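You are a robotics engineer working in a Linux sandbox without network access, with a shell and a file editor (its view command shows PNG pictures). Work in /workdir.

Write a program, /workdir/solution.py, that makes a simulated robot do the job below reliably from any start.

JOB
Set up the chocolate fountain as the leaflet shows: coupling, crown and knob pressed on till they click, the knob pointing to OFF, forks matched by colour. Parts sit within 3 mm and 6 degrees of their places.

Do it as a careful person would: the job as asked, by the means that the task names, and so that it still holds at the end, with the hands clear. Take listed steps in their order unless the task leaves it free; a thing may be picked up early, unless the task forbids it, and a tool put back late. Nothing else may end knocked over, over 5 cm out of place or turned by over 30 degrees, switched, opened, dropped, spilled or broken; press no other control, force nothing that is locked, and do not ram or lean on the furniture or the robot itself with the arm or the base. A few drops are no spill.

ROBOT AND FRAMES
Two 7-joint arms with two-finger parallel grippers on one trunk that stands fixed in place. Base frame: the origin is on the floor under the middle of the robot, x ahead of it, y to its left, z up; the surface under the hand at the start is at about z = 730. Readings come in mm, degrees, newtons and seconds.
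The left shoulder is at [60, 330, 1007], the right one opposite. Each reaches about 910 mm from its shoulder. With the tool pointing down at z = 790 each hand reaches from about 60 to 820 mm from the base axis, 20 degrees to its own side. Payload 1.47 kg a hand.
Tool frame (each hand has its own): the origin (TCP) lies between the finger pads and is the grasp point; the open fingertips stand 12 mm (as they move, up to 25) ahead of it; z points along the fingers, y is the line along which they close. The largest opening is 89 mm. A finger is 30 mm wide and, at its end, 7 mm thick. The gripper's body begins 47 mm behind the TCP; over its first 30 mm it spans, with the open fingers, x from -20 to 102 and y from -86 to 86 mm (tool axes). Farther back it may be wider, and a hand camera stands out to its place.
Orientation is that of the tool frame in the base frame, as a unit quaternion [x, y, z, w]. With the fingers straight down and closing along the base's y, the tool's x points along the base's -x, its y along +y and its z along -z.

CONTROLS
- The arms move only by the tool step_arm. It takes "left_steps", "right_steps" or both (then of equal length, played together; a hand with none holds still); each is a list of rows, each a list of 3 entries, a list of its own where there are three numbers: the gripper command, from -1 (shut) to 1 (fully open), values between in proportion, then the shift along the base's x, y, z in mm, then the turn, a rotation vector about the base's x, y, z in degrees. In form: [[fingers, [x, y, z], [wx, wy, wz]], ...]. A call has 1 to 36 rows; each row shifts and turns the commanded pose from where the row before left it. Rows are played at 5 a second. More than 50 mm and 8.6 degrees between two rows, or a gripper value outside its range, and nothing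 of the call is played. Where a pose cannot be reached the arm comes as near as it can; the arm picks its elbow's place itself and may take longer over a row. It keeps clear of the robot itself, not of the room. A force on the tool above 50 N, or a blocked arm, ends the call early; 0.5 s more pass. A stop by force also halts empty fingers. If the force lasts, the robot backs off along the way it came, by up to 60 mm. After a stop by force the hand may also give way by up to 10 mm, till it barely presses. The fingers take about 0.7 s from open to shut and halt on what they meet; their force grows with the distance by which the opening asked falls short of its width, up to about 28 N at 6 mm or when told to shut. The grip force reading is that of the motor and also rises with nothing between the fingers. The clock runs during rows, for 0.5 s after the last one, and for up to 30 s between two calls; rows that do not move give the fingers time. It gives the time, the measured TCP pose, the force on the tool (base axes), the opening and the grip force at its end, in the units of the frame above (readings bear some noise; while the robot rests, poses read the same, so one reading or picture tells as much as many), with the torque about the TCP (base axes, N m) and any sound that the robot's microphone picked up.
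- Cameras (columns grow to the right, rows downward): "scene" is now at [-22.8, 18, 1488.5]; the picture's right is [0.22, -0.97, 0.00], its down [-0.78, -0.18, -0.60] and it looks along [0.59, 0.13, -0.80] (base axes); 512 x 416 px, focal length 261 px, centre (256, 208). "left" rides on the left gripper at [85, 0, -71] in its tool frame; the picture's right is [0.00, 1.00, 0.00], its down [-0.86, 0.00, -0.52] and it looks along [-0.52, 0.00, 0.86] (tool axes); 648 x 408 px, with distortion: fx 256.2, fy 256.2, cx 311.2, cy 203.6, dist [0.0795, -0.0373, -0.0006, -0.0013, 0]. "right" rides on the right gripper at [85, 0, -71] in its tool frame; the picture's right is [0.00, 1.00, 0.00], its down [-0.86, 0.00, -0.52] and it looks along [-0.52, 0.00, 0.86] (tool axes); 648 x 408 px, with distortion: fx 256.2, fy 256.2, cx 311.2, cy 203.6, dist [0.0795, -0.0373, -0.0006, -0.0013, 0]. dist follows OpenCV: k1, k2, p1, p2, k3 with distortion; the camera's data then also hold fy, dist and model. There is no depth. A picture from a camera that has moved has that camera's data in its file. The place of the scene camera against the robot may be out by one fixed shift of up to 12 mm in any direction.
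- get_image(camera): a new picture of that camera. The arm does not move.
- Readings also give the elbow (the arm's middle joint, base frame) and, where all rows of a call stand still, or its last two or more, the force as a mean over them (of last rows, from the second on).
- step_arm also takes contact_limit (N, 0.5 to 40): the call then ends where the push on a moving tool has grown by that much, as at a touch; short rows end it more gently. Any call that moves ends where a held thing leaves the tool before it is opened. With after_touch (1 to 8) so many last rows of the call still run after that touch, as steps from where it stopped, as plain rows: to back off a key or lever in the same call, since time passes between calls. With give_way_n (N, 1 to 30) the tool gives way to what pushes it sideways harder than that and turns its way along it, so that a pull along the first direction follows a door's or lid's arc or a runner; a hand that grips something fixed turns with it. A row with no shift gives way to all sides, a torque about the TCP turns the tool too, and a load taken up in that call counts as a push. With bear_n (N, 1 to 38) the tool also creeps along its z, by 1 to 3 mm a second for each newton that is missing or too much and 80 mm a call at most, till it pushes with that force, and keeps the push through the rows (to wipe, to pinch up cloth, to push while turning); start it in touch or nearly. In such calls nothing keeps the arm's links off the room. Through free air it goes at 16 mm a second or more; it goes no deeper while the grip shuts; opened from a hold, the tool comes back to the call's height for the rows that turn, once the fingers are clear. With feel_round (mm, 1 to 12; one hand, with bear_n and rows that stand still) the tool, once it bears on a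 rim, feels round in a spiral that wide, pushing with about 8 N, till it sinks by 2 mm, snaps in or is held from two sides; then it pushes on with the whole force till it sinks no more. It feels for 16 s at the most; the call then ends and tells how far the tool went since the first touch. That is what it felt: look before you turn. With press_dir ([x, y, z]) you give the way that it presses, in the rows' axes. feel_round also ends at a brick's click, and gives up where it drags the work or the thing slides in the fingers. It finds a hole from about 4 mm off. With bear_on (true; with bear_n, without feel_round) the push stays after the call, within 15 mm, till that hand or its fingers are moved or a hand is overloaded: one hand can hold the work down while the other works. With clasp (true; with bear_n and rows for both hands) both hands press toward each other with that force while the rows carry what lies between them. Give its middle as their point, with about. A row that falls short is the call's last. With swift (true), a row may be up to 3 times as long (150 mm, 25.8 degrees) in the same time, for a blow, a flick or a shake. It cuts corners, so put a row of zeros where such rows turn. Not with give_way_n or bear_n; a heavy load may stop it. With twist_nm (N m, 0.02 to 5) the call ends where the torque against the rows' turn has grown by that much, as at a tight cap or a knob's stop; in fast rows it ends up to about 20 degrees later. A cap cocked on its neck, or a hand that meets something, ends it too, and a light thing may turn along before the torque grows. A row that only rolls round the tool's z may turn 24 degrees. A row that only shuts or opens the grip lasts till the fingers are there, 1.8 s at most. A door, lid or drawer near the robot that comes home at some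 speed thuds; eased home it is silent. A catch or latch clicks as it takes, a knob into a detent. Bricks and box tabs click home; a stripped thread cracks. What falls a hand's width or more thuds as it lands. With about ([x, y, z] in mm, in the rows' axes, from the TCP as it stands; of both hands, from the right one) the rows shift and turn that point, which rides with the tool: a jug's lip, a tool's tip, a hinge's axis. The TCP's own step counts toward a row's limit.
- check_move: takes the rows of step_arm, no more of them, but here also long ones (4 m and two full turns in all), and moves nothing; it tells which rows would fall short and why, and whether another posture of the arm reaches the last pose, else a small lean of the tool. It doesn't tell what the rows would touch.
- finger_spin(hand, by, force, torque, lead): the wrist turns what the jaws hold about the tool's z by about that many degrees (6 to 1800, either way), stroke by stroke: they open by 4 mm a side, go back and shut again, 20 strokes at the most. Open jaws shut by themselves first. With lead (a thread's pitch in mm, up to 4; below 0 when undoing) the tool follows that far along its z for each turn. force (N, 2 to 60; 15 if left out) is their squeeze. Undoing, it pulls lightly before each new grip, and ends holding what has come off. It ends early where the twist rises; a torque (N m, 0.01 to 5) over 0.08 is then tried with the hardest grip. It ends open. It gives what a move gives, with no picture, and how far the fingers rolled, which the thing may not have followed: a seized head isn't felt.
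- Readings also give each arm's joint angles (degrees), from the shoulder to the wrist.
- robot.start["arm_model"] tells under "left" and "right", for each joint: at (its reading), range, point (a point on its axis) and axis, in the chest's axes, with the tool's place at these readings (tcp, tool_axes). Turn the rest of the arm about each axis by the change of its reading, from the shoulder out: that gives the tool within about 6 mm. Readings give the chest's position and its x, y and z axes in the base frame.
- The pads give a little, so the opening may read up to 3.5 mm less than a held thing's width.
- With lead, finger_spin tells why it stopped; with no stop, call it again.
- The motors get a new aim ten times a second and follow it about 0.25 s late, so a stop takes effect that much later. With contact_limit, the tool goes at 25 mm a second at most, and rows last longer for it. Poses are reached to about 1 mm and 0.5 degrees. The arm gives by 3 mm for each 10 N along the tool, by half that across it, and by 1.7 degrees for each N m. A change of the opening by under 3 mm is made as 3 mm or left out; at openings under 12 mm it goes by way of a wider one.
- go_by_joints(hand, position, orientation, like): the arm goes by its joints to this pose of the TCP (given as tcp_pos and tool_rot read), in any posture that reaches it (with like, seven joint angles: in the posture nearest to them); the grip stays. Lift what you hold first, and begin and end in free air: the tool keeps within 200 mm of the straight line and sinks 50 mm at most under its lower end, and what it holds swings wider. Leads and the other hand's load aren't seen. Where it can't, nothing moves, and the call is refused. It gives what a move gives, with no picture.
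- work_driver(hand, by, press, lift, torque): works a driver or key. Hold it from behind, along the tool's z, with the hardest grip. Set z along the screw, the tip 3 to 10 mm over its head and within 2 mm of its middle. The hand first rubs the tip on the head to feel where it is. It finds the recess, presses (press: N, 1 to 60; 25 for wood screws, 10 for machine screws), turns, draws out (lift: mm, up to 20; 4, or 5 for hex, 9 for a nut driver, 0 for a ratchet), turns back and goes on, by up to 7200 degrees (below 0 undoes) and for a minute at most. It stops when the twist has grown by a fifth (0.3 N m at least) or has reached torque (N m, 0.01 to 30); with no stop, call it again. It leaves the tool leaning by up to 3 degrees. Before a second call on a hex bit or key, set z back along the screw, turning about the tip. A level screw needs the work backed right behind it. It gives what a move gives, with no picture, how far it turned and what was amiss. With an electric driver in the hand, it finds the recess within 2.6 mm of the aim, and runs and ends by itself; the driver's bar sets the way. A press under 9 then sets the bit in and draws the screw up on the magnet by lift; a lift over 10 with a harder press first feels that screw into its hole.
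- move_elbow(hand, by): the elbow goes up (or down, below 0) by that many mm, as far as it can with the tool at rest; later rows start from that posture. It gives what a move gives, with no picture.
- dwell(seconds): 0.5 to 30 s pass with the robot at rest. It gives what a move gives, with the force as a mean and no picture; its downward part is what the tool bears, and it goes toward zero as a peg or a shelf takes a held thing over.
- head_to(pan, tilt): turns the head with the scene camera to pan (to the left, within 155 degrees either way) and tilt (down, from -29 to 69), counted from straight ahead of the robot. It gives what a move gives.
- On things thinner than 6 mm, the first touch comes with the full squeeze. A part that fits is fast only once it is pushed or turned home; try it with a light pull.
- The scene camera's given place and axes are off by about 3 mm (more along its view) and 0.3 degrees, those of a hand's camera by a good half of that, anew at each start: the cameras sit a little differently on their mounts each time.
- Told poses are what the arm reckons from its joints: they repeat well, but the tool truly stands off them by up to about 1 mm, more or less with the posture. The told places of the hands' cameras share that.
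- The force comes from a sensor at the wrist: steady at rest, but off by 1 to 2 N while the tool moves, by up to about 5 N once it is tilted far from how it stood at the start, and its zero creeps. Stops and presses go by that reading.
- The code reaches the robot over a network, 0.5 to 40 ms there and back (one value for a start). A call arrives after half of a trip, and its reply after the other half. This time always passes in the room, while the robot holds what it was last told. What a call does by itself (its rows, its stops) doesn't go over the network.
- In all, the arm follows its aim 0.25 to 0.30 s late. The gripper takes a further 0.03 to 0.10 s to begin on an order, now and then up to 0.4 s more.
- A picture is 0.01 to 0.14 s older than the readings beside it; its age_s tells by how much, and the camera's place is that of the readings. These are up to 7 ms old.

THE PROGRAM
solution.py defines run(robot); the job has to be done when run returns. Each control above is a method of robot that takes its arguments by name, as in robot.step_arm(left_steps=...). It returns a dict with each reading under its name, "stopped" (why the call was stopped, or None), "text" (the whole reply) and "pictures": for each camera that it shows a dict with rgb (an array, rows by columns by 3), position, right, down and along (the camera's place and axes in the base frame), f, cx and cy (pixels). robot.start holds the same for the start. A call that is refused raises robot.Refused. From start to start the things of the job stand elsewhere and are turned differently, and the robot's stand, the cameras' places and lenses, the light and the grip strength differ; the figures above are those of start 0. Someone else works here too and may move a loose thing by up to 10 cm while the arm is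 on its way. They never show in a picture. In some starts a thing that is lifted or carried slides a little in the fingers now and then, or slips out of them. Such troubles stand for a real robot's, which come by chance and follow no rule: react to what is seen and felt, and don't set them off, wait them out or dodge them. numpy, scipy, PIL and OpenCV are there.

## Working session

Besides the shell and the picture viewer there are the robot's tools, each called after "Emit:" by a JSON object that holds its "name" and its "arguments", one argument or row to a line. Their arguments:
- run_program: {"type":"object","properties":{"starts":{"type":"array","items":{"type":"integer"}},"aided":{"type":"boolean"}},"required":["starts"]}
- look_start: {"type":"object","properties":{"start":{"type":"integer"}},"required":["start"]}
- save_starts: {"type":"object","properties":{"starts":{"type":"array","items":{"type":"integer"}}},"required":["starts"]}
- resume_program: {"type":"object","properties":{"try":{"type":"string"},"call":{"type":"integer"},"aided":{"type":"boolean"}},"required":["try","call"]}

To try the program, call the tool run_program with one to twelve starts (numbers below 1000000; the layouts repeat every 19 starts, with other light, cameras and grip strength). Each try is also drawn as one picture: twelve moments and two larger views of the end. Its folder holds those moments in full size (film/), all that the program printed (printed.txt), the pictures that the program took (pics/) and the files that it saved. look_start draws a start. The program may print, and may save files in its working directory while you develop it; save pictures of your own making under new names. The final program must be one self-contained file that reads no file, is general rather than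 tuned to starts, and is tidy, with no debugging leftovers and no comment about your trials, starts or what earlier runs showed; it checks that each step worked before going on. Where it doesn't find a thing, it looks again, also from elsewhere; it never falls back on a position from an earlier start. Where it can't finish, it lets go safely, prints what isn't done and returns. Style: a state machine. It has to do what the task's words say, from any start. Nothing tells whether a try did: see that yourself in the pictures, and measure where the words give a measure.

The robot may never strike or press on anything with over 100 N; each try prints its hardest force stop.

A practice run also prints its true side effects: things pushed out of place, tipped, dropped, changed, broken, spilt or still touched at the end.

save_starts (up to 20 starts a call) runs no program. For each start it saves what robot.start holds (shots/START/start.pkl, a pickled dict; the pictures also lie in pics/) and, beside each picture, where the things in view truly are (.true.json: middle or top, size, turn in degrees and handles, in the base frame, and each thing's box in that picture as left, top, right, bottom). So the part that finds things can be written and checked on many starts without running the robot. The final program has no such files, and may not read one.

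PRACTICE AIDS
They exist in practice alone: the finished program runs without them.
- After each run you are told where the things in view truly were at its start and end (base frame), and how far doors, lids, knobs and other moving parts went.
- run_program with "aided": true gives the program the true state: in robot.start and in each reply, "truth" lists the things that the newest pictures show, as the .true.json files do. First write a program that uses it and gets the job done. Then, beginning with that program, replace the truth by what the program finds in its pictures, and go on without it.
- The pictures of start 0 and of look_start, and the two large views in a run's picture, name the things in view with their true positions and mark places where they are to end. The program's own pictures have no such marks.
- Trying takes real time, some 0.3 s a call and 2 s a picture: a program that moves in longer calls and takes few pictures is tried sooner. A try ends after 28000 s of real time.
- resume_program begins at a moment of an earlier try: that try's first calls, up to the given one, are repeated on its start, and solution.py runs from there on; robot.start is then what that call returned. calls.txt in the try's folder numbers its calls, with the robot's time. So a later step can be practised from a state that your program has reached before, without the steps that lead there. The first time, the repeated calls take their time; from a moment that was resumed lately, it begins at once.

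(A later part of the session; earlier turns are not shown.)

```bash
cd /workdir; cat src/e_plan.py
```

```text
# ---------------------------------------------------------------- planning grasps

PLAY = 12.0                      # how much wider than a part the fingers open round it
AZIMUTHS = np.arange(0, 360, 15)


@dataclass
class Grasp:
    tool: Pose                   # in the part's frame
    width: float
    cost: float
    short: float = 0.0           # how far above its place the part has to be let go


@dataclass
class Plan:
    arm: Arm
    grasp: Grasp
    goal: Pose
    cost: float
    relay: bool = False          # whether the goal is only a place to take the part anew from


def pad_cover(tool, width, low, high, doubt):
    """How many mm of the part's axis, between two levels, lie well within the pads if it is off by the doubt."""
    axis = corners([-doubt, doubt], [0], np.arange(low + 0.5, high)).reshape(2, -1, 3)
    x, _, z = np.moveaxis(tool.local(axis), -1, 0)
    over = np.abs(np.dstack([x, z - fingertip(width) + 18.5])) - [11, 14.5]
    inside = 4 - np.linalg.norm(np.maximum(over, 0), axis=-1) - np.minimum(over.max(-1), 0)
    return np.clip(inside / 4, 0, 1).sum(1).min()


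def pad_corners(R, width):
    """The centres of the fingertips' rounded corners, from the TCP."""
    return corners([-11, 11], [0], [fingertip(width) - 4]) @ R.T


def upright_tools(low, high, width):
    """Tool poses from above, with the pads as well centred on the band as they can be."""
    for lean in (-20, -10, 0, 10, 20, 30, 37, 45, 52):
        R = tool_axes(0, lean)
        ends, offsets = pad_corners(R, width), np.arange(-24, 24, 1.5)
        for bottom in np.arange(low - 6, high - 5, max((high - low) / 6, 1.5)):
            tools = [Pose([x, 0, bottom + 4 - ends[:, 2].min()], R) for x in offsets]
            covers = np.array([pad_cover(tool, width, low, high, 2.5) for tool in tools])
            best = np.argmax(covers - 1e-3 * np.abs(offsets + ends[:, 0].mean()))
            yield tools[best], lean, covers[best], 0.0


def sideways_tools(low, high, width):
    """Tool poses from the side, with the fingertips past the axis but short of the far side."""
    for lean in (-60, -50, 50, 55, 60, 70, 80, 95, 110, 125, 135):
        R = tool_axes(0, lean)
        ends, side = pad_corners(R, width), np.sign(lean)
        for bottom in np.arange(low - 6, high - 5, max((high - low) / 4, 2.4)):
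            for past in np.arange(min(width / 2 - 2.2, 15), 2, -max(width / 8, 2.5))[:3]:
                tool = Pose([side * (past - 4 - (side * ends[:, 0]).max()), 0, bottom + 4 - ends[:, 2].min()], R)
                yield tool, lean, pad_cover(tool, width, low, high, 1), max(0.0, 2 - bottom)


@cache
def grasps_for(part, lying):
    """The ways to hold a part between the pads, the firmest first; the closing line is across its axis."""
    grasps, itself = [], [(part.shape, Pose())]
    for low, high, width in part.bands:
        for tool, lean, cover, short in (sideways_tools if lying else upright_tools)(low, high, width):
            gaps = [clearance(*placed_balls([tool], rows), itself, -np.inf)[0]
                    for rows in (finger_balls(width + 2), finger_balls(width + PLAY), BODY)]
            if cover >= 2 and gaps[0] > 0.3 and gaps[1] > 0.8 and gaps[2] > 4:
                awkward = min(((lean - 28) / 25) ** 2, 7) + short / 4
                grasps.append(Grasp(tool, width, 12 / cover + awkward, short))
    return sorted(grasps, key=lambda grasp: grasp.cost)


def way_out(tool):
    """The direction nearest to straight up in which open fingers leave a part."""
    return unit(UP - tool.R[:, 1] * tool.R[2, 1])


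def stay_costs(arm, tools, openings, rise, things):
    """For each pose, what it costs to come down to it from this far up and to work the fingers there."""
    costs = arm.strain(tools)
    costs = np.maximum(costs, arm.strain([tool.shifted(UP * rise) for tool in tools]))
    fingers = np.vstack([finger_balls(opening) for opening in openings])
    for height in (0, 15, 40, 75):
        left = np.flatnonzero(np.isfinite(costs))
        if len(left):
            poses = [tools[k].shifted(way_out(tools[k]) * height) for k in left]
            near, far = clearance(*placed_balls(poses, fingers), things), clearance(*arm.body_balls(poses), things)
            cost = 1.5 * ramp(near, 6, 1) ** 2 + 2 * ramp(far, 25, 4) ** 2
            costs[left] += np.where((near > 1) & (far > 4), cost, np.inf)
    return costs


def best_plan(arms, part, pose, goals, things, rise, most_short, limit=30.0):
    """The cheapest way to take a part from a pose to one of the goals, or None; the first arm is preferred."""
    lying, standing = pose.tilt > 60, goals[0].tilt < 45
    top = heading(pose.R[2]) + 180 if pose.tilt > 3 else 0
    spins = [Pose(R=yaw(top + a)) for a in AZIMUTHS]
    best = Plan(None, None, None, limit)
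    for grasp in grasps_for(part, lying):
        if grasp.cost >= best.cost:
            break
        short = grasp.short * standing
        if short > most_short or standing and grasp.tool.axis[2] > -0.1:
            continue
        openings = (grasp.width, grasp.width + PLAY)
        holds = [hold for hold in (spin @ grasp.tool for spin in spins) if not lying or abs((pose @ hold).R[2, 1]) < 0.55]
        holds = [hold for hold in holds if (pose @ hold).axis[2] < -0.3]
        for rank, arm in enumerate(arms if holds else []):
            picks = rank + stay_costs(arm, [pose @ hold for hold in holds], openings, 90, things)
            picks += [(pose @ hold).R[2, 1] ** 2 * (12 if lying else 2) for hold in holds]
            usable = [k for k in np.argsort(picks) if grasp.cost + picks[k] < best.cost]
            pairs = [(k, goal) for k in usable[:24 // len(goals) + 2] for goal in goals]
            if pairs:
                tools = [goal.shifted(UP * short) @ holds[k] for k, goal in pairs]
                costs = grasp.cost + stay_costs(arm, tools, openings, rise, things)
                costs += [picks[k] + degrees_apart(pose @ holds[k], tool) / 200 + 12 * tool.R[2, 1] ** 2
                          for (k, _), tool in zip(pairs, tools)]
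                if costs.min() < best.cost:
                    k, goal = pairs[costs.argmin()]
                    best = Plan(arm, Grasp(holds[k], grasp.width, grasp.cost, short), goal, costs.min())
    return best if best.arm else None


def relay_plan(arms, part, goals, table):
    """The cheapest way to put a part down so that it can then be taken to one of the goals, or None."""
    things, shape, plans = table.obstacles(part), part.shape, []
    stands = [[np.eye(3)]] if shape.height < 6 * shape.radius else []
    lies = [[yaw(a) @ pitch(shape.lying_tilts[0]) for a in range(0, 360, 45)]] if part.pose.tilt > 60 else []
    for spot in table.free_spots(part):
        for turns in stands + lies:
            for rest in (shape.resting(spot, R, spot[2]) for R in turns):
                second = best_plan(arms, part, rest, goals, things, part.travel + 40, part.most_short, 13)
                first = second and best_plan(arms, part, part.pose, [rest @ Pose(R=yaw(a)) for a in AZIMUTHS], things, 60, 6)
                if first:
                    plans.append(Plan(first.arm, first.grasp, first.goal, first.cost + second.cost, relay=True))
            if plans:
                return min(plans, key=lambda plan: plan.cost)
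    return None


def press_plan(arms, at_hand, part, things):
    """The arm and the pose in which the fingertips just touch a part's top."""
    level, opening = part.press
    options = []
    for lean in (0, 15, 30, 45):
        for azimuth in AZIMUTHS:
            R = tool_axes(azimuth, lean)
            ends = pad_corners(R, opening)
            lowest = ends[ends[:, 2].argmin()] if lean else ends.mean(0)
            options.append((lean, Pose(part.pose(UP * level) + UP * 4 - lowest, R)))
    plans = [(cost + lean / 10 + 3 * (arm is not at_hand), arm, tool) for arm in arms
             for cost, (lean, tool) in zip(stay_costs(arm, [tool for _, tool in options], [opening], 60, things), options)]
    cost, arm, tool = min(plans, key=lambda plan: plan[0])
    if not np.isfinite(cost):
        raise StepFailed("its top can't be reached")
    return arm, tool
```

```bash
cd /workdir; cat src/f_job.py
```

```text
# ---------------------------------------------------------------- the job

class State(Enum):
    SURVEY = auto()
    SEARCH = auto()
    FIND = auto()
    PICK = auto()
    PUT_DOWN = auto()
    CARRY = auto()
    SEAT = auto()
    PRESS = auto()
    CHECK = auto()
    DONE = auto()


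class Job:
    """The state machine. Each state's method does one step, checks it and names the next state."""

    MOST_FAILURES = 9
    OFF = 90                     # where the knob's mark points, from the base's x
    LIFT = 28.0
    NUDGES = ((0, 0, 0), (0, 0, 0), (1.3, 0, 0), (-1.3, 0, 0), (0, 1.3, 0), (0, -1.3, 0))

    def __init__(self, robot):
        self.arms = [Arm(robot, "left"), Arm(robot, "right")]
        self.table = Table()
        self.arm = None          # the arm at work; the other one is at home
        self.plan = None
        self.held = None         # the pose of the part in the tool's frame, while it is gripped
        self.goal = None         # its pose in the base's frame, unless it is only to be put down
        self.origin = None       # where it was taken from
        self.calibrated = False
        self.begin_part()

    def begin_part(self):
        self.last_seen, self.slipped, self.clicked, self.presses, self.failures = None, False, False, 0, 0
        for arm in self.arms:
            arm.shunned.clear()

    @property
    def part(self):
        """The first part of the leaflet that isn't on yet."""
        return next((part for part in self.table.parts if not part.placed), None)

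    def run(self):
        state = State.SURVEY
        while state is not State.DONE:
            try:
                state = getattr(self, state.name.lower())()
            except StepFailed as failure:
                print(f"{self.part.name}: {failure}")
                state = self.recover(state)
        self.finish()

    # ------------------------------------------------------------ moving about

    def load(self):
        """The balls of the fingers and of what they hold, in the tool's frame."""
        if self.held:
            return loaded_balls(self.part, self.held, self.arm.opening)
        return finger_balls(self.arm.asked)

    def obstacles(self):
        return self.table.obstacles(self.part if self.held else None)

    def travel(self, goal, then=()):
        self.arm.travel(goal, self.obstacles(), self.load(), then, careful=bool(self.held))

    def roomiest(self, poses, costs, gap):
        """The cheapest of these poses that is in reach and clear of all things."""
        costs = costs + self.arm.strain(poses) + np.where(self.arm.room(poses, self.obstacles(), self.load()) > gap, 0, np.inf)
        if not np.isfinite(costs.min()):
            raise StepFailed("there is no room for the hand")
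        return poses[costs.argmin()]

    def use(self, arm):
        """Sends the arm that has worked so far home if it is another one's turn."""
        if self.arm and self.arm is not arm:
            self.arm.go_home(self.obstacles(), self.load(), [self.arm.home])
        self.arm = arm

    def nearest_arm(self, place):
        return min(self.arms, key=lambda arm: abs(np.linalg.norm(arm.shoulder - place) - 520) - 60 * (arm is self.arm))

    def view(self, place, distance, aside):
        """A picture of a place from above, some way to its side."""
        self.arm.asked = OPEN
        options = corners([0, -30, 30, -60, 60], [CAMERA_DOWN, 15, 0, 45], [0, 30, 60, 100, 150])
        bearing = heading(place - self.arm.shoulder)
        poses = [looking_at(place, bearing + by, lean, distance + more, aside) for by, lean, more in options]
        self.travel(self.roomiest(poses, np.abs(options - [0, CAMERA_DOWN, 0]) @ [1 / 60, 1 / 30, 1 / 40], 20))
        return self.arm.look()

    def view_of(self, part, aside):
        return self.view(part.pose(part.shape.middle), part.shape.height / 2 + 165, aside)

    def goals(self):
        turns = [self.OFF] if self.part.name == "knob" else AZIMUTHS
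        return [self.table.base @ Pose(self.part.seat, yaw(a)) for a in turns]

    def way_of(self, plan):
        """The waypoints of the tool from gripping the part to letting it go."""
        part, grasp = self.part, plan.grasp
        start, end = part.pose @ grasp.tool, plan.goal @ grasp.tool
        hover = end.shifted(UP * (self.LIFT if plan.relay else part.travel + 20))
        load = loaded_balls(part, grasp.tool.inverse(), grasp.width)
        route = plan.arm.route(start.shifted(UP * self.LIFT), hover, self.table.obstacles(part), load)
        return [start, *route, end.shifted(UP * grasp.short)]

    def choose_plan(self, relay):
        """The cheapest of a few plans, with what the joints make of its whole way counted in; or None."""
        part, things, rated = self.part, self.table.obstacles(self.part), []
        arms = sorted(self.arms, key=lambda arm: arm is not self.arm)
        while len(rated) < 4:
            plan = best_plan(arms, part, part.pose, self.goals(), things, part.travel + 40, part.most_short)
            plan = plan or relay and relay_plan(arms, part, self.goals(), self.table)
            if not plan:
                break
            way = self.way_of(plan)
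            effort = plan.arm.from_home([way[1], *way], things, finger_balls(OPEN))[1]
            rated.append((plan.cost + effort, plan))
            if effort < 4:
                break
            plan.arm.shunned += [way[0], way[-1]]
        return min(rated, key=lambda rating: rating[0], default=(0, None))[1]

    # ------------------------------------------------------------ handling the part

    def holds(self):
        return self.held and self.arm.opening > self.plan.grasp.width - 5

    def near_seat(self, place):
        return np.linalg.norm((place - self.table.base(self.part.seat))[:2]) < 25

    def lift(self):
        """Raises the held part till it is clear of what it stood on or in."""
        part, pose = self.part, self.arm.pose @ self.held
        by = 50 if part.shape is FORK else self.LIFT
        if self.near_seat(pose.p):
            by = max(self.table.base(part.seat)[2] + part.travel + 15 - pose.p[2], 5)
        self.arm.move(self.arm.pose.shifted(UP * by), pace=12)

    def let_go(self):
        """Opens the fingers and draws them up till they are clear of the part."""
        arm = self.arm
        self.part.pose, self.held = arm.pose @ self.held, None
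        arm.grip(self.plan.grasp.width + PLAY)
        top = max(pose(shape.rims[0])[:, 2].max() for shape, pose in self.table.things()
                  if isinstance(shape, Lathe) and np.linalg.norm((pose.p - self.part.pose.p)[:2]) < 30)
        arm.rise(top + 45)

    def over_goal(self, height):
        return (self.table.base @ self.goal).shifted(UP * height) @ self.held.inverse()

    def height_left(self):
        return (self.arm.pose @ self.held).p[2] - (self.table.base @ self.goal).p[2]

    def push(self, home):
        """Pushes harder and harder till the part clicks."""
        for force in (14, 22, 30, 38):
            if not self.clicked:
                self.arm.feel(home.shifted(-UP * (force / 2 + 4)), force, 1.2)
                self.clicked = self.arm.clicked

    def points_right(self, pose, picture):
        """Whether the part is turned as it should be; only the knob has a direction."""
        if self.part.name != "knob":
            return True
        marked = along_mark(self.part.shape, pose, [picture])
        return bool(marked) and degrees_apart(marked, self.table.base @ self.goal) < 5

    def take_aim(self):
        """Measures the part in the fingers and the base in one picture, so that the camera's errors cancel."""
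        part, picture = self.part, self.arm.look()
        pose = in_fingers(part.shape, picture.tool @ self.held, picture)
        if part.name == "knob":
            pose = along_mark(part.shape, pose, [picture]) or pose
        self.held = picture.tool.inverse() @ pose
        self.table.refit_base(picture, [(part.shape, pose)])

    # ------------------------------------------------------------ the states

    def survey(self):
        """Looks over the whole table and finds the base, the boards and the parts not yet known."""
        self.use(None)
        for arm in self.arms:
            arm.grip(OPEN)
            arm.rise(1070)
        tours = [[looking_at(np.array([x, y, TABLE]), 0, CAMERA_DOWN, 390, 0)
                  for y, rows in zip(columns, ((320, 490, 660), (660, 490, 320))) for x in rows]
                 for columns in ((520, 230), (-330, -60))]
        for arm, tour in zip(self.arms, tours):
            arm.swing_home([*tour, arm.home], [])
        pictures = []
        for arm, tour in zip(self.arms, tours):
            shots = []
            for pose in tour:
                arm.try_move(pose)
                shots.append(arm.shot())
            arm.try_move(arm.home)
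            if not self.calibrated:
                arm.calibration = calibrate([Picture(*shot, Calibration()) for shot in shots])
            pictures += [Picture(*shot, arm.calibration) for shot in shots]
        self.calibrated = True
        if not self.table.base and not self.table.find_fixtures(pictures):
            raise StepFailed("the base or a board isn't in sight")
        self.table.find_parts(pictures)
        if not self.part.pose:
            raise StepFailed("it isn't in sight")
        return State.FIND

    def search(self):
        """Looks for a lost part round the place where it was last seen."""
        place = self.last_seen * [1, 1, 0] + UP * TABLE
        self.use(self.nearest_arm(place))
        pictures = [self.view(place, 300, aside) for aside in (-70, 70)]
        rating, pose = self.table.search(self.part, pictures, place, 200)
        self.part.pose = pose if rating > self.table.LIKELY else None
        return State.FIND if self.part.pose else State.SURVEY

    def find(self):
        """Looks at the next part from close by and plans how to take it."""
        part, table = self.part, self.table
        if not part.pose:
            return State.SURVEY
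        self.last_seen = part.pose(part.shape.middle)
        plan = self.choose_plan(relay=False)
        self.use(plan.arm if plan else self.nearest_arm(self.last_seen))
        pictures = [self.view_of(part, aside) for aside in (-45, 45)]
        rating, pose = table.match(part, part.pose, pictures, thorough=True)
        if rating < table.SURE:
            rating, pose = max((rating, pose), table.search(part, pictures, self.last_seen, 130), key=lambda match: match[0])
        if rating < table.LIKELY:
            part.pose = None
            raise StepFailed("it isn't where it was")
        part.pose = pose
        if np.linalg.norm(pose(part.shape.middle) - self.last_seen) > 30:
            return State.FIND
        if part.name == "knob":
            part.pose = along_mark(part.shape, pose, pictures) or pose
        self.plan = self.choose_plan(relay=True)
        if not self.plan:
            raise StepFailed("no grasp leads to its place")
        self.goal = None if self.plan.relay else table.base.inverse() @ self.plan.goal
        self.use(self.plan.arm)
        return State.PICK

    def pick(self):
        """Comes down over the part, looks once more, grips it and lifts it."""
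        arm, part, grasp = self.arm, self.part, self.plan.grasp
        way = self.way_of(self.plan)
        tool, top = way[0], part.pose(part.shape.rims[0])[:, 2].max()
        height = max(top + 16 - tool.p[2] - pad_corners(tool.R, grasp.width)[:, 2].min(), 25)
        self.travel(tool.shifted(way_out(tool) * height), way)
        arm.confirm(way)
        picture, others = arm.look(), self.table.things(part)
        pose = fit(part.shape, part.pose, [picture], (3, 3, 1, 1, 1, 0.01), others=others, axes=np.eye(3))
        if np.linalg.norm(pose.p - part.pose.p) > 5 or likeness(part, pose, [picture], others) < self.table.LIKELY:
            raise StepFailed("it has moved")
        part.pose, tool, arm.asked = pose, pose @ grasp.tool, grasp.width + PLAY
        arm.move(tool.shifted(way_out(tool) * (height - 6)), pace=2)
        if not arm.feel(tool, 6, 4):
            raise StepFailed("the fingers met something")
        arm.grip(0)
        if abs(arm.opening + 1 - grasp.width) > 3.5:
            arm.grip(grasp.width + PLAY)
            raise StepFailed("the grip is not as wide as the part")
        self.origin, self.slipped, self.presses, held = pose, False, 0, arm.pose.inverse() @ pose
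        self.held = held.shifted([0, -held(part.shape.middle)[1], 0])
        self.lift()
        return State.CARRY if self.goal else State.PUT_DOWN

    def put_down(self):
        """Sets the part down where the plan says, to take it anew from there."""
        tool = self.plan.goal @ self.held.inverse()
        self.travel(tool.shifted(UP * (50 if self.part.shape is FORK else self.LIFT)), [tool])
        self.arm.feel(tool.shifted(UP * (self.plan.grasp.short - 3)), 4, 2)
        if not self.holds():
            raise StepFailed("it slipped")
        self.let_go()
        return State.FIND

    def carry(self):
        """Brings the part over its place."""
        part = self.part
        hover, seated = self.over_goal(part.travel + 20), self.over_goal(self.plan.grasp.short)
        back = -unit(hover.R[:, 0] * [1, 1, 0])
        options = corners(np.array([0, 25, 50, -25]), [0], np.arange(0, 120, 15))
        poses = [hover.shifted(back * (part.shape.radius + 25 + by) + UP * up) for by, _, up in options]
        self.travel(self.roomiest(poses, np.abs(options) @ [1 / 15, 0, 1 / 30], 15), [hover, seated])
        self.take_aim()
        self.travel(self.over_goal(part.travel + 12), [seated])
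        self.take_aim()
        return State.SEAT

    def seat(self):
        """Lowers the part onto its seat, presses it home if it clicks, and lets go."""
        arm, part, short = self.arm, self.part, self.plan.grasp.short
        height = part.travel + 5
        for nudge in np.array(self.NUDGES) * (1 + self.failures % 2):
            arm.move(self.over_goal(height).shifted(nudge), pace=8)
            arm.feel(self.over_goal(short - 4 - part.drag / 3).shifted(nudge), 4 + part.drag, 1.6)
            self.clicked = bool(part.press) and arm.clicked
            if not self.holds():
                raise StepFailed("it slipped")
            if self.clicked or self.height_left() < part.most_left:
                break
            height = self.height_left() + 5
            arm.move(arm.pose.shifted(UP * 5))
            self.take_aim()
        else:
            raise StepFailed("it caught on the way down")
        if part.press and not short:
            self.push(self.over_goal(0))
        self.let_go()
        return State.PRESS if part.press and short and not self.clicked else State.CHECK

    def press(self):
        """Pushes the part home with the fingertips."""
        part = self.part
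        part.pose = self.table.base @ self.goal
        arm, tool = press_plan(self.arms, self.arm, part, self.table.obstacles(part))
        self.use(arm)
        arm.grip(part.press[1])
        self.travel(tool.shifted(UP * (part.travel + 8)), [tool])
        self.presses += 1
        self.push(tool)
        arm.rise(tool.p[2] + 30)
        return State.CHECK

    def check(self):
        """Looks whether the part sits at its place; one that has slipped has to show more plainly."""
        part, table = self.part, self.table
        part.pose = table.base @ self.goal
        for aside in (45, -45):
            picture = self.view_of(part, aside)
            table.refit_base(picture, [(part.shape, table.base @ self.goal)])
            goal = table.base @ self.goal
            rating, pose = table.on_seat(part, goal, picture)
            off = pose(part.shape.middle) - goal(part.shape.middle)
            seen = rating > (table.PLAIN if self.slipped else table.PROBABLE)
            centred = seen and np.linalg.norm(off[:2]) < part.most_off and pose.tilt < 6
            if self.clicked or centred and abs(off[2]) < 4 and (not part.press or self.presses > 1):
                part.pose, part.placed = goal, True
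                self.begin_part()
                return State.FIND if self.part else State.DONE
            if centred and part.press and self.presses < 3 and self.points_right(pose, picture):
                return State.PRESS
        self.last_seen, part.pose = goal.p, pose if rating > table.PLAIN else None
        raise StepFailed("it doesn't sit at its place")

    def recover(self, failed):
        """Backs off after a failed step and names the state to go on with."""
        part, arm = self.part, self.arm
        self.failures += 1
        if self.failures >= self.MOST_FAILURES:
            return State.DONE
        if not arm:
            return State.SURVEY
        try:
            if self.holds() and self.clicked:
                self.let_go()
            elif self.holds():
                self.lift()
                if self.goal and self.failures % 3:
                    return State.CARRY
                self.goal, self.plan.goal = None, self.origin
                return State.PUT_DOWN
            else:
                if self.held:
                    self.last_seen, self.slipped = (arm.pose @ self.held).p, True
                    self.held = part.pose = None
                arm.rise(arm.pose.p[2] + 40)
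        except StepFailed:
            return self.recover(failed)
        if self.clicked or self.goal and failed in (State.CARRY, State.SEAT, State.PRESS) and self.near_seat(self.last_seen):
            return State.CHECK
        return State.FIND if part.pose else State.SURVEY if self.last_seen is None else State.SEARCH

    def finish(self):
        """Sets down what the hand still holds, clears the hands and tells what isn't done."""
        try:
            if self.holds():
                self.goal, self.plan.goal = None, self.origin
                self.put_down()
        except StepFailed:
            if self.holds():
                self.arm.feel(self.arm.pose.shifted(-UP * 300), 4, 4)
                self.let_go()
        self.held = None
        self.use(None)
        left = [part.name for part in self.table.parts if not part.placed]
        print("Not done: " + ", ".join(left) if left else "The fountain is set up.")


def run(robot):
    Job(robot).run()
```

```bash
cd /workdir; cat dev/hooks.py dev/core.py dev/view.py
```

```text
# ================================================================ DEV HOOKS (not part of the final program)
import pickle as _pk, time as _tm, traceback as _tb
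np.set_printoptions(suppress=True, precision=1, linewidth=200)
_D = dict(n=0, job=None, truth=None, t0=_tm.time(), state='')
_NAME={'knob':'control knob','coupling':'drive coupling','basin':'fountain basin','auger':'fountain auger','tower':'fountain tower','crown':'fountain crown','raspberries':'cup of raspberries','marshmallows':'cup of marshmallows'}
_LOG = open('log.txt', 'w')
_print = print
def _log(*a): _print(*a, file=_LOG, flush=True)
def print(*a): _log('>>>', *a); _print(*a, flush=True)
class _Spy:
    def __init__(s, r): s._r = r; s.start = r.start; s.Refused = r.Refused; s.time = 0; s.calls = 0
    def __getattr__(s, name):
        f = getattr(s._r, name)
        def call(**k):
            s.calls += 1
            try: rep = f(**k)
            except s._r.Refused as e: _log('   REFUSED', name, e); raise
            if name == 'get_image': _D['truth'] = rep.get('truth'); return rep
            s.time = rep.get('time', s.time)
            ex = [l for l in rep['text'].split('\n') if not l.startswith(('left_','right_','time','chest','head','left joints','right joints','stops so far','hardest'))]
            h = k.get('hand') or ('left' if 'left_steps' in k else 'right')
            opts = {a: b for a, b in k.items() if 'steps' not in a and a not in ('hand','position','orientation','like')}
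            if h + '_tcp_pos' in rep:
                line = f"   #{s.calls} {s.time:.0f}s {name[:4]} {h[0]} {opts or ''} p{np.array(rep[h+'_tcp_pos'])} F{np.array(rep[h+'_wrist_force'])} o{rep[h+'_opening']} j{np.round(rep[h+'_joint angles']).astype(int).tolist()} {[e.replace('the force on the tool changed by as much as was asked; the commanded pose now lies on the row','TOUCH@').split('@')[0][:150] for e in ex] or ''}"
                if ex or opts: _log(line)
                _D['moves'].write(line + '\n'); _D['moves'].flush()
            else: _log('   ', name, rep['text'][:300])
            return rep
        return call
_shot = Arm.shot
def _shot2(self):
    sh = _shot(self); j = _D['job']; _D['n'] += 1
    d = dict(sh[0]); d['rgb'] = cv2.imencode('.png', d['rgb'])[1]
    _pk.dump(dict(data=d, tool=(sh[1].p, sh[1].R), opening=sh[2], cal=(self.calibration.shift, self.calibration.warmth), side=self.side, truth=_D['truth'],
                  base=j.table.base and (j.table.base.p, j.table.base.R), boards=[(p.p, p.R) for _, p in j.table.boards], held=j.held and (j.held.p, j.held.R), goal=j.goal and (j.goal.p, j.goal.R),
                  parts=[(p.name, p.pose and (p.pose.p, p.pose.R), p.placed, p.seat) for p in j.table.parts], part=j.part and j.part.name),
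             open(f"p{_D['n']:03d}_{(j.part.name if j.part else 'end').replace(' ','')[:6]}_{_D['state']}.pkl", 'wb'))
    return sh
Arm.shot = _shot2
def _err(part, pose):
    if pose is None: return 'None'
    c = pose(part.shape.middle); o = f'{c} t{pose.tilt:.1f}'
    T = [t for t in _D['truth'] or [] if t['name'] == _NAME.get(part.name, 'fondue fork' if 'fork' in part.name else part.name)]
    if T:
        t = min(T, key=lambda t: np.linalg.norm(c - t['centre'])); o += f" err{c - t['centre']} tt{t['tilt']}"
    return o
def _berr(b):
    T = [t for t in _D['truth'] or [] if t['name'] == 'fountain base']
    return f'base{b.p} {heading(b.R[:,0]):.1f}' + (f" err{(b(BASE.middle)-T[0]['centre'])[:2]}" if T else '')
def _wrap(name):
    f = getattr(Job, name)
    def g(self, *a, **k):
        part = self.part
        if name in [s.name.lower() for s in State]:
            _D['state'] = name
            _log(f"{name.upper()} {part and part.name} [#{_D['spy'].calls} p{_D['n']} {_D['spy'].time:.0f}s real {_tm.time()-_D['t0']:.0f}s]")
        goal, clicked = self.goal, self.clicked
        r = f(self, *a, **k)
        if name == 'survey':
            _log('  ', _berr(self.table.base), [p.p[:2] for _, p in self.table.boards], [a.calibration for a in self.arms])
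            _log('  ', '; '.join(f'{p.name} {p.pose(p.shape.middle).round().astype(int)} t{p.pose.tilt:.0f}' if p.pose else p.name + ' NONE' for p in self.table.parts if not p.placed))
        if name == 'search': _log('  ', _err(part, part.pose))
        if name == 'find' and r is State.PICK:
            pl = self.plan; a, b = part.pose @ pl.grasp.tool, pl.goal @ pl.grasp.tool
            _log('  ', _err(part, part.pose), f'plan {pl.arm.side} c{pl.cost:.1f} lean{np.degrees(np.arcsin(pl.grasp.tool.R[2,0])):.0f} az{heading(a.R[:,0]):.0f}>{heading(b.R[:,0]):.0f} short{pl.grasp.short:.1f}' + ('' if self.goal else f' RELAY to {pl.goal.p} t{pl.goal.tilt:.0f}'))
        if name == 'pick' and self.held: _log('  ', _err(part, part.pose), 'open', self.arm.opening, 'held', self.held(part.shape.middle), self.held.axis * 57.3)
        if name == 'take_aim': _log('   aim held', self.held(part.shape.middle), self.held.axis * 57.3, _err(part, self.arm.pose @ self.held), _berr(self.table.base))
        if name == 'height_left': _log(f'   left {r:.1f}')
        if name == 'check':
            T = _D['truth'] or []; b = self.table.base
            _log('   goal', _err(part, b @ goal), 'clicked', clicked, r, [(t['foot_top_z'], t['yaw']) for t in T if t['name'] == _NAME.get(part.name, part.name)])
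        return r
    setattr(Job, name, g)
for _n in [s.name.lower() for s in State if s is not State.DONE] + ['take_aim', 'height_left']: _wrap(_n)
_match = Table.match
def _match2(self, part, guess, pictures, thorough=False):
    r = _match(self, part, guess, pictures, thorough)
    if thorough: _log(f'   match {part.name} {r[0]:.2f}')
    return r
Table.match = _match2
_on_seat = Table.on_seat
def _on_seat2(self, part, goal, picture):
    r = _on_seat(self, part, goal, picture)
    _log(f'   on_seat {r[0]:.2f} off{r[1](part.shape.middle) - goal(part.shape.middle)} t{r[1].tilt:.1f}')
    return r
Table.on_seat = _on_seat2
def run(robot):
    _D['moves'] = open('moves.txt', 'w'); _D['spy'] = spy = _Spy(robot); _D['job'] = job = Job(spy)
    try: job.run()
    except Exception: print(_tb.format_exc()[-700:])
    print(f"END robot {spy.time:.0f}s real {_tm.time()-_D['t0']:.0f}s calls {spy.calls} pics {_D['n']}")
# loads the source modules into one namespace, plus dev helpers
import os,pickle,sys,glob,json,time
_d=os.path.dirname(os.path.abspath(__file__))
for _f in sorted(glob.glob(_d+'/../src/*.py')): exec(compile(open(_f).read(),_f,'exec'))
sys.path.insert(0,_d+'/../tmp'); from mont import mont
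np.set_printoptions(suppress=True,precision=2,linewidth=170)
def load(f,cal=None):
    p=pickle.load(open(f,'rb')); h=p['cam']; r=p['read']
    pic=Picture(p,Pose(r[h+'_tcp_pos'],Rotation.from_quat(r[h+'_tool_rot']).as_matrix()),r[h+'_opening'],cal or Calibration())
    pic.truth=p.get('truth'); pic.name=f; pic.hand=h; pic.read=r
    return pic
def survey_dir(s): return f'{_d}/../runs/00{6 if s<12 else 7}_start{s}'
def overlay(pic,items,box=None,sc=3,others=(),label=None,gamma=.7):
    uvs=[pic.outline(s,p,others)[1] for s,p in items]; uv=np.vstack(uvs) if uvs else np.zeros((0,2))
    if box is None:
        c=pic.project(items[0][1](items[0][0].middle)); r=items[0][0].reach*256/np.linalg.norm(pic.eye-items[0][1].p)*1.25+6
        box=(c[0]-r,c[1]-r,c[0]+r,c[1]+r); sc=sc*100/r/2
    x0,y0,x1,y1=box
    M=np.array([[sc,0,-x0*sc],[0,sc,-y0*sc]],float)
    im=cv2.warpAffine(pic.rgb[:,:,::-1],M,(int(round((x1-x0)*sc)),int(round((y1-y0)*sc))),flags=cv2.INTER_CUBIC)
    im=np.ascontiguousarray((255*(np.clip(im,0,255)/255.)**gamma).astype(np.uint8))
    for k,uv in enumerate(uvs):
      for u in uv: cv2.circle(im,(int((u[0]-x0)*sc*8),int((u[1]-y0)*sc*8)),7,[(255,0,255),(0,255,0),(255,255,0)][k%3],-1,cv2.LINE_AA,3)
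    if label: cv2.putText(im,label,(3,14),0,.45,(0,255,255),1)
    return im
from core import *
NAME={'knob':'control knob','coupling':'drive coupling','basin':'fountain basin','auger':'fountain auger','tower':'fountain tower','crown':'fountain crown','raspberries':'cup of raspberries','marshmallows':'cup of marshmallows'}
def P(x): return x and Pose(*x)
def rundir(r):
    return r if os.path.isdir(r) else sorted(glob.glob(f'/workdir/runs/{int(r.split("_")[0]):03d}_start{r.split("_")[1] if "_" in r else "*"}'))[0]
def get(r,n,cal=None):
    f=glob.glob(f'{rundir(r)}/p{n:03d}_*.pkl')[0]; d=pickle.load(open(f,'rb')); data=dict(d['data']); data['rgb']=cv2.imdecode(data['rgb'],1)
    pic=Picture(data,Pose(*d['tool']),d['opening'],cal or Calibration(*d['cal'])); pic.d=d; pic.name=os.path.basename(f)[:-4]; pic.truth=d['truth']; pic.data=data
    tb=Table(); tb.base=P(d['base']); tb.boards=[(s,P(b)) for s,b in zip((FORK_BOARD,TIER_BOARD),d['boards'])]
    for p,(n_,pose,placed,seat) in zip(tb.parts,d['parts']): p.pose,p.placed,p.seat=P(pose),placed,seat
    pic.table=tb; pic.part=next((p for p in tb.parts if p.name==d['part']),None); pic.held=P(d['held']); pic.goal=P(d['goal'])
    return pic
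def true_for(pic,part,near=None):
    T=[t for t in pic.truth or [] if t['name']==NAME.get(part.name,'fondue fork' if 'fork' in part.name else part.name)]
    return min(T,key=lambda t:np.linalg.norm(np.array(t['centre'])-(near if near is not None else 0)),default=None)
if __name__=='__main__':
    # view.py run mode cols n n n ...   mode: f(ull) p(lain full) c(rop with overlay) r(aw crop)
    r,mode,cols=sys.argv[1],sys.argv[2],int(sys.argv[3]); ims=[]
    for n in sys.argv[4:]:
        rr=r
        if ':' in n: rr,n=n.split(':')
        pic=get(rr,int(n)); part=pic.part; items=[]
        pose=pic.tool@pic.held if pic.held else part and part.pose
        if pose: items.append((part.shape,pose))
        if mode in 'fp':
            if pic.table.base: items.append((BASE,pic.table.base))
            ims.append(overlay(pic,items if mode=='f' else [],(0,0,648,408),1 if cols<3 else .7,label=pic.name))
        else:
            c=pic.project(pose(part.shape.middle)); rad=min(part.shape.reach*256/np.linalg.norm(pic.eye-pose(part.shape.middle))*1.3+14,200)
            ims.append(overlay(pic,items if mode=='c' else [],(c[0]-rad,c[1]-rad,c[0]+rad,c[1]+rad),160/rad,label=pic.name))
    mont(ims,'/workdir/tmp/a.png',cols,1)
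```

```bash
cd /workdir; cat dev/fake.py dev/tfake.py dev/runfake.sh dev/tsurvey.py dev/tcheck.py; ls runs
```

```text
# kinematic stand-in for the robot: tests the planning and motion logic offline
from core import *
NAME={'knob':'control knob','coupling':'drive coupling','basin':'fountain basin','auger':'fountain auger','tower':'fountain tower','crown':'fountain crown','raspberries':'cup of raspberries','marshmallows':'cup of marshmallows'}
class Fake:
    class Refused(Exception): pass
    def __init__(s,k):
        s.start=dict(pickle.load(open(f'/workdir/shots/{k}/start.pkl','rb'))); s.t=0; s.swings=0; s.short=0
        chest=Pose(s.start['chest position'],np.array(s.start['chest axes']).T); s.q={}; s.ch={}; s.o={}
        for h in ('left','right'):
            s.ch[h]=Chain(s.start['arm_model'][h],chest,Pose(s.start[h+'_tcp_pos'],Rotation.from_quat(s.start[h+'_tool_rot']).as_matrix())); s.q[h]=np.array(s.start[h+'_joint angles'],float); s.o[h]=89.
        s.width=0; s.watch=None
    def pose(s,h,q=None):
        _,_,p,R=s.ch[h].forward((s.q[h] if q is None else q)[None]); return Pose(p[0],R[0])
    def reply(s,text='',stopped=None):
        r=dict(text=text,stopped=stopped,time=s.t)
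        for h in s.q:
            P=s.pose(h); r[h+'_tcp_pos']=P.p; r[h+'_tool_rot']=Rotation.from_matrix(P.R).as_quat(); r[h+'_joint angles']=s.q[h]; r[h+'_opening']=s.o[h]
        return r
    def sim(s,h,rows,watch=None):
        q=s.q[h].copy(); P=s.pose(h); ch=s.ch[h]; ok=True
        for f,sh,sp in rows:
            N=Pose(P.p+sh,Rotation.from_rotvec(sp,degrees=True).as_matrix()@P.R)
            for X in steps_along([P,N])[1:]+[N]:
                q=np.clip(q+ch.change(q[None],X)[0],*ch.limits.T)
            P=N; A=s.pose(h,q)
            if watch: watch(h,A,q)
            if np.linalg.norm(A.p-P.p)>4 or degrees_apart(A,P)>2.5: ok=False
        return q,ok
    def step_arm(s,left_steps=None,right_steps=None,**o):
        h='left' if left_steps else 'right'; rows=left_steps or right_steps
        assert 1<=len(rows)<=36 and all(np.linalg.norm(r[1])<=50 and np.linalg.norm(r[2])<=8.6 and -1<=r[0]<=1 for r in rows),rows
        s.q[h],ok=s.sim(h,rows,s.watch); s.t+=len(rows)/5+.5; s.short+=not ok
        s.o[h]=max((rows[-1][0]+1)*44.5,s.width)
        return s.reply('heard: snap' if o.get('contact_limit',0)>13 else '')
    def check_move(s,left_steps=None,right_steps=None):
        h='left' if left_steps else 'right'; rows=left_steps or right_steps
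        assert len(rows)<=36
        return dict(text='every row is in reach' if s.sim(h,rows)[1] else 'would fall short')
    def go_by_joints(s,hand,position,orientation,like):
        q=np.array(like,float)+np.random.default_rng(s.swings).normal(0,.7,7); P=Pose(position,Rotation.from_quat(orientation).as_matrix())
        for _ in range(5): q=q+s.ch[hand].change(q[None],P)[0]
        s.q[hand]=q; s.swings+=1; s.t+=3; return s.reply()
def set_arm(job,rb,h,q):
    rb.q[h]=np.array(q,float); a=job.arms[h=='right']; a.reply=rb.reply(); return a
def why(ch,q,way,things):
    track=[q[None]]
    for pose in steps_along(way): track.append(track[-1]+ch.change(track[-1],pose))
    track=np.array(track)[:,0]; sp=np.abs(np.diff(track,axis=0)); m=np.minimum(track-ch.limits[:,0],ch.limits[:,1]-track)
    j=ch.forward(track)[0]; e,w=j[:,3],j[:,5]; fa=e[:,None]+np.linspace(0,1,5)[:,None]*(w-e)[:,None]; room=clearance(fa,np.full(fa.shape[:2],60.),things)
    return f'n{len(track)} speed {sp.max():.0f}@{sp.max(1).argmax()} j{sp.max(0).argmax()+1} margin {m.min():.0f}@{m.min(1).argmin()} j{m.min(0).argmin()+1} room {room.min():.0f}@{room.argmin()} cost {ch.effort(q[None],way,things)[0]:.1f}'
# runs the whole job on the kinematic stand-in, with the vision replaced by the layout
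import core
from fake import *
def layout(k,rng=None):
    T=json.load(open(f'/workdir/shots/{k}/pics/000_scene.true.json'))['things']; by=lambda n:[t for t in T if t['name']==n]
    tb=Table(); b=by('fountain base')[0]; R=yaw(b['yaw']+90); tb.base=Pose(np.r_[b['centre'][:2],TABLE]+R@[22.5,0,0],R)
    au=np.array(by('fountain auger')[0]['centre']); F=sorted(by('fondue fork'),key=lambda t:t['centre'][1]); dy=np.mean([f['centre'][1] for f in F]) if len(F)==4 else au[1]+710
    tb.boards=[(FORK_BOARD,Pose([au[0],dy,TABLE])),(TIER_BOARD,Pose([au[0],au[1]+95,TABLE]))]
    tb.wood[:]=(tb.grid[...,0]>au[0]-190)&(tb.grid[...,1]>au[1]-260)&(tb.grid[...,1]<dy+300)&(tb.grid[...,0]<au[0]+400)
    for p in tb.parts:
        if p.shape is FORK:
            j=['green','red','blue','yellow'].index(p.colour); p.pose=Pose([au[0]+130,dy-84+56*j,740],pitch(2)); p.seat=(*dict(red=TUBES[0],yellow=TUBES[1],green=TUBES[2],blue=TUBES[3])[p.colour],20); continue
        t=by(NAME.get(p.name,p.name)); 
        if not t: t=[dict(centre=[au[0]-150,au[1]-100,740],tilt=0,yaw=0)]; print('(no',p.name,')')
        t=t[0]; c=np.array(t['centre'],float); az=rng.uniform(0,360) if rng else t['yaw']
        if t['tilt']>60: R=yaw(az)@pitch(min(p.shape.lying_tilts,key=lambda a:abs(a-t['tilt'])))
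        elif t['tilt']>3:
            n=min(tb.boards,key=lambda b:np.linalg.norm(b[1].p-c)); d=(c-n[1].p)[:2]/n[0].members[0][0].half[:2]; d=np.sign(d)*(np.abs(d)==np.abs(d).max()); R=yaw(heading(d))@pitch(t['tilt'])@yaw(az)
        else: R=yaw(az)
        p.pose=p.shape.resting(c,R,TABLE if 3<t['tilt']<=60 else tb.floor(c[None])[0])
    return tb
def shuffle(tb,rng):
    for p in tb.parts:
        if p.shape is FORK or p.name in('auger',) or 3<p.pose.tilt<60: continue
        for _ in range(20):
            c=p.pose(p.shape.middle)+yaw(rng.uniform(0,360))[0]*rng.uniform(30,100); rs=p.shape.reach if p.pose.tilt>60 else p.shape.radius
            fl=tb.floor(c+corners([-rs,rs],[-rs,rs],[0])); i,j=((c[:2]-tb.AREA[0])/GRID).astype(int)
            if np.ptp(fl) or fl[0]>745 or not tb.wood[i-8,j]: continue
            P=p.shape.resting(c,yaw(rng.uniform(0,360))@p.pose.R,fl[0]); pts=P(p.shape.rims[0])+UP*2
            if min(s.distance(q.local(pts)).min() for s,q in tb.obstacles(p) if s not in(TIER_BOARD,FORK_BOARD))>12 and c[0]<tb.boards[0][1].p[0]+110-rs or c[1]<tb.boards[1][1].p[1]-150 and p.name=='tower': p.pose=P; break
class FJ(Job):
    def survey(s):
        s.use(None)
        for arm in s.arms: arm.grip(OPEN); arm.rise(1070); arm.swing_home([arm.home],[])
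        for p in s.table.parts: p.pose=p.pose or s.true[p.name]
        return State.FIND
    def search(s): s.part.pose=s.true[s.part.name]; return State.FIND
    def pick(s):
        s.rb.width=0; g=Arm.grip
        def grip(a,o): s.rb.width=s.plan.grasp.width-1 if o==0 else 0; g(a,o)
        Arm.grip=grip; s.log+=[f'{s.part.name[:3]}:{s.plan.arm.side[0]}{s.plan.cost:.0f}'+('' if s.goal else '*')]*int(s.plan.cost>7)
        try: return super().pick()
        finally: Arm.grip=g
    def let_go(s):
        s.rb.width=0; super().let_go(); s.true[s.part.name]=s.part.pose
class Pic:
    def __init__(s,tool): s.tool=tool
G=core.__dict__
def stub():
    Arm.look=lambda a:Pic(a.pose)
    G['fit']=lambda shape,pose,*a,**k:pose; G['likeness']=lambda *a:.7; G['in_fingers']=lambda sh,pose,pic:pose; G['along_mark']=lambda sh,pose,pics:pose
    Table.match=lambda t,part,guess,*a,**k:(.7,guess); Table.refit_base=lambda *a:None; Table.on_seat=lambda t,part,goal,pic:(.7,goal)
def play(k,seed=0,change=None):
    rb=Fake(k); job=FJ(rb); job.rb=rb; job.table=layout(k,np.random.default_rng(seed) if seed else None); job.log=[]
    if change: change(job)
    elif seed: shuffle(job.table,np.random.default_rng(seed+100*k))
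    job.true={p.name:p.pose for p in job.table.parts}; G['print']=lambda *a:job.log.append('<'+' '.join(a)+'>')
    low=[99,'']
    def watch(h,P,q):
        th=job.table.obstacles(job.part); j=rb.ch[h].forward(q[None])[0][0]; fa=(j[3]+np.linspace(0,1,5)[:,None]*(j[5]-j[3]))[None]
        r=min(clearance(*placed_balls([P],BODY),th)[0],clearance(fa,np.full((1,5),60.),th)[0])
        if r<low[0]: low[:]=r,job.part and job.part.name
    rb.watch=watch; t0=time.time(); job.run(); del G['print']
    print(k,seed,f'{rb.t:.0f}s sw{rb.swings} short{rb.short} gap{low[0]:.0f}@{low[1]} real{time.time()-t0:.0f}',' '.join(job.log).replace('<The fountain is set up.>','OK'),flush=True)
if __name__=='__main__':
    stub()
    for a in sys.argv[1:]: play(*map(int,a.split(':')))
#!/bin/bash
# runfake.sh seed : all 19 layouts on two processes
cd /workdir/dev; export OMP_NUM_THREADS=1
timeout 560 python3 tfake.py $(for k in 0 1 2 3 4 5 6 7 8 9; do echo $k:$1; done) > ../tmp/f1.txt 2>&1 &
timeout 560 python3 tfake.py $(for k in 10 11 12 13 14 15 16 17 18; do echo $k:$1; done) > ../tmp/f2.txt 2>&1; wait; cat ../tmp/f1.txt ../tmp/f2.txt | cut -c1-330
# replays the first survey of saved runs and compares with the truth
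from view import *
def survey_pics(r):
    raw=[get(r,n,Calibration()) for n in range(1,13)]; cals=[calibrate(raw[:6]),calibrate(raw[6:])]
    return [get(r,n,cals[n>6]) for n in range(1,13)]
def all_truth(ps):
    T={}
    for p in ps:
        for t in p.truth or []: T[(t['name'],tuple(t['centre']))]=t
    return list(T.values())
if __name__=='__main__':
  for r in sys.argv[1:]:
    ps=survey_pics(r); T=all_truth(ps); tb=Table(); t0=time.time(); ok=tb.find_fixtures(ps); out=f'{r} fix {ok} {time.time()-t0:.0f}s'
    S=Table.search; R={}
    def search(self,part,*a):
        t1=time.time(); m=S(self,part,*a); R[part.name]=(m[0],time.time()-t1); return m
    Table.search=search; tb.find_parts(ps); Table.search=S
    class X: truth=T
    for p in tb.parts:
        c=p.pose and p.pose(p.shape.middle); t=true_for(X,p,c)
        e=np.linalg.norm(c-t['centre']) if p.pose and t else 999; dt=abs(p.pose.tilt-t['tilt']) if p.pose and t else 0
        out+=f" {p.name[:3]}{R[p.name][0]*100:.0f}"+(f"[ERR {e:.0f} t{dt:.0f}]" if e>6 or dt>10 else '')+(f"({R[p.name][1]:.0f}s)" if R[p.name][1]>12 else '')
    print(out,f'{time.time()-t0:.0f}s',flush=True)
from view import *
res={}
for r in sys.argv[1:]:
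    for f in sorted(glob.glob(rundir(r)+'/p*_check.pkl')):
        n=int(os.path.basename(f)[1:4]); pic=get(r,n); part=pic.part; tb=pic.table
        tb.refit_base(pic,[(part.shape,tb.base@pic.goal)]); goal=tb.base@pic.goal
        rating,pose=tb.on_seat(part,goal,pic); off=pose(part.shape.middle)-goal(part.shape.middle)
        t=true_for(pic,part,goal(part.shape.middle))
        res.setdefault(part.name.split()[-1],[]).append(f'{r}:{n} r{rating:.2f} o{np.linalg.norm(off[:2]):.1f} z{off[2]:.1f} t{pose.tilt:.1f}/{t and t["tilt"]}')
for k,v in res.items(): print(k,' | '.join(v))
002_start0
003_start19
004_start19
005_start19
006_start0
006_start1
006_start10
006_start11
006_start2
006_start3
006_start4
006_start5
006_start6
006_start7
006_start8
006_start9
007_start12
007_start13
007_start14
007_start15
007_start16
007_start17
007_start18
008_start0
009_start0
009_start1
009_start2
010_start0
011_start0
012_start12
012_start14
012_start3
012_start4
012_start5
012_start6
012_start7
012_start8
013_start12
013_start13
013_start14
013_start3
013_start4
013_start5
013_start6
013_start7
```

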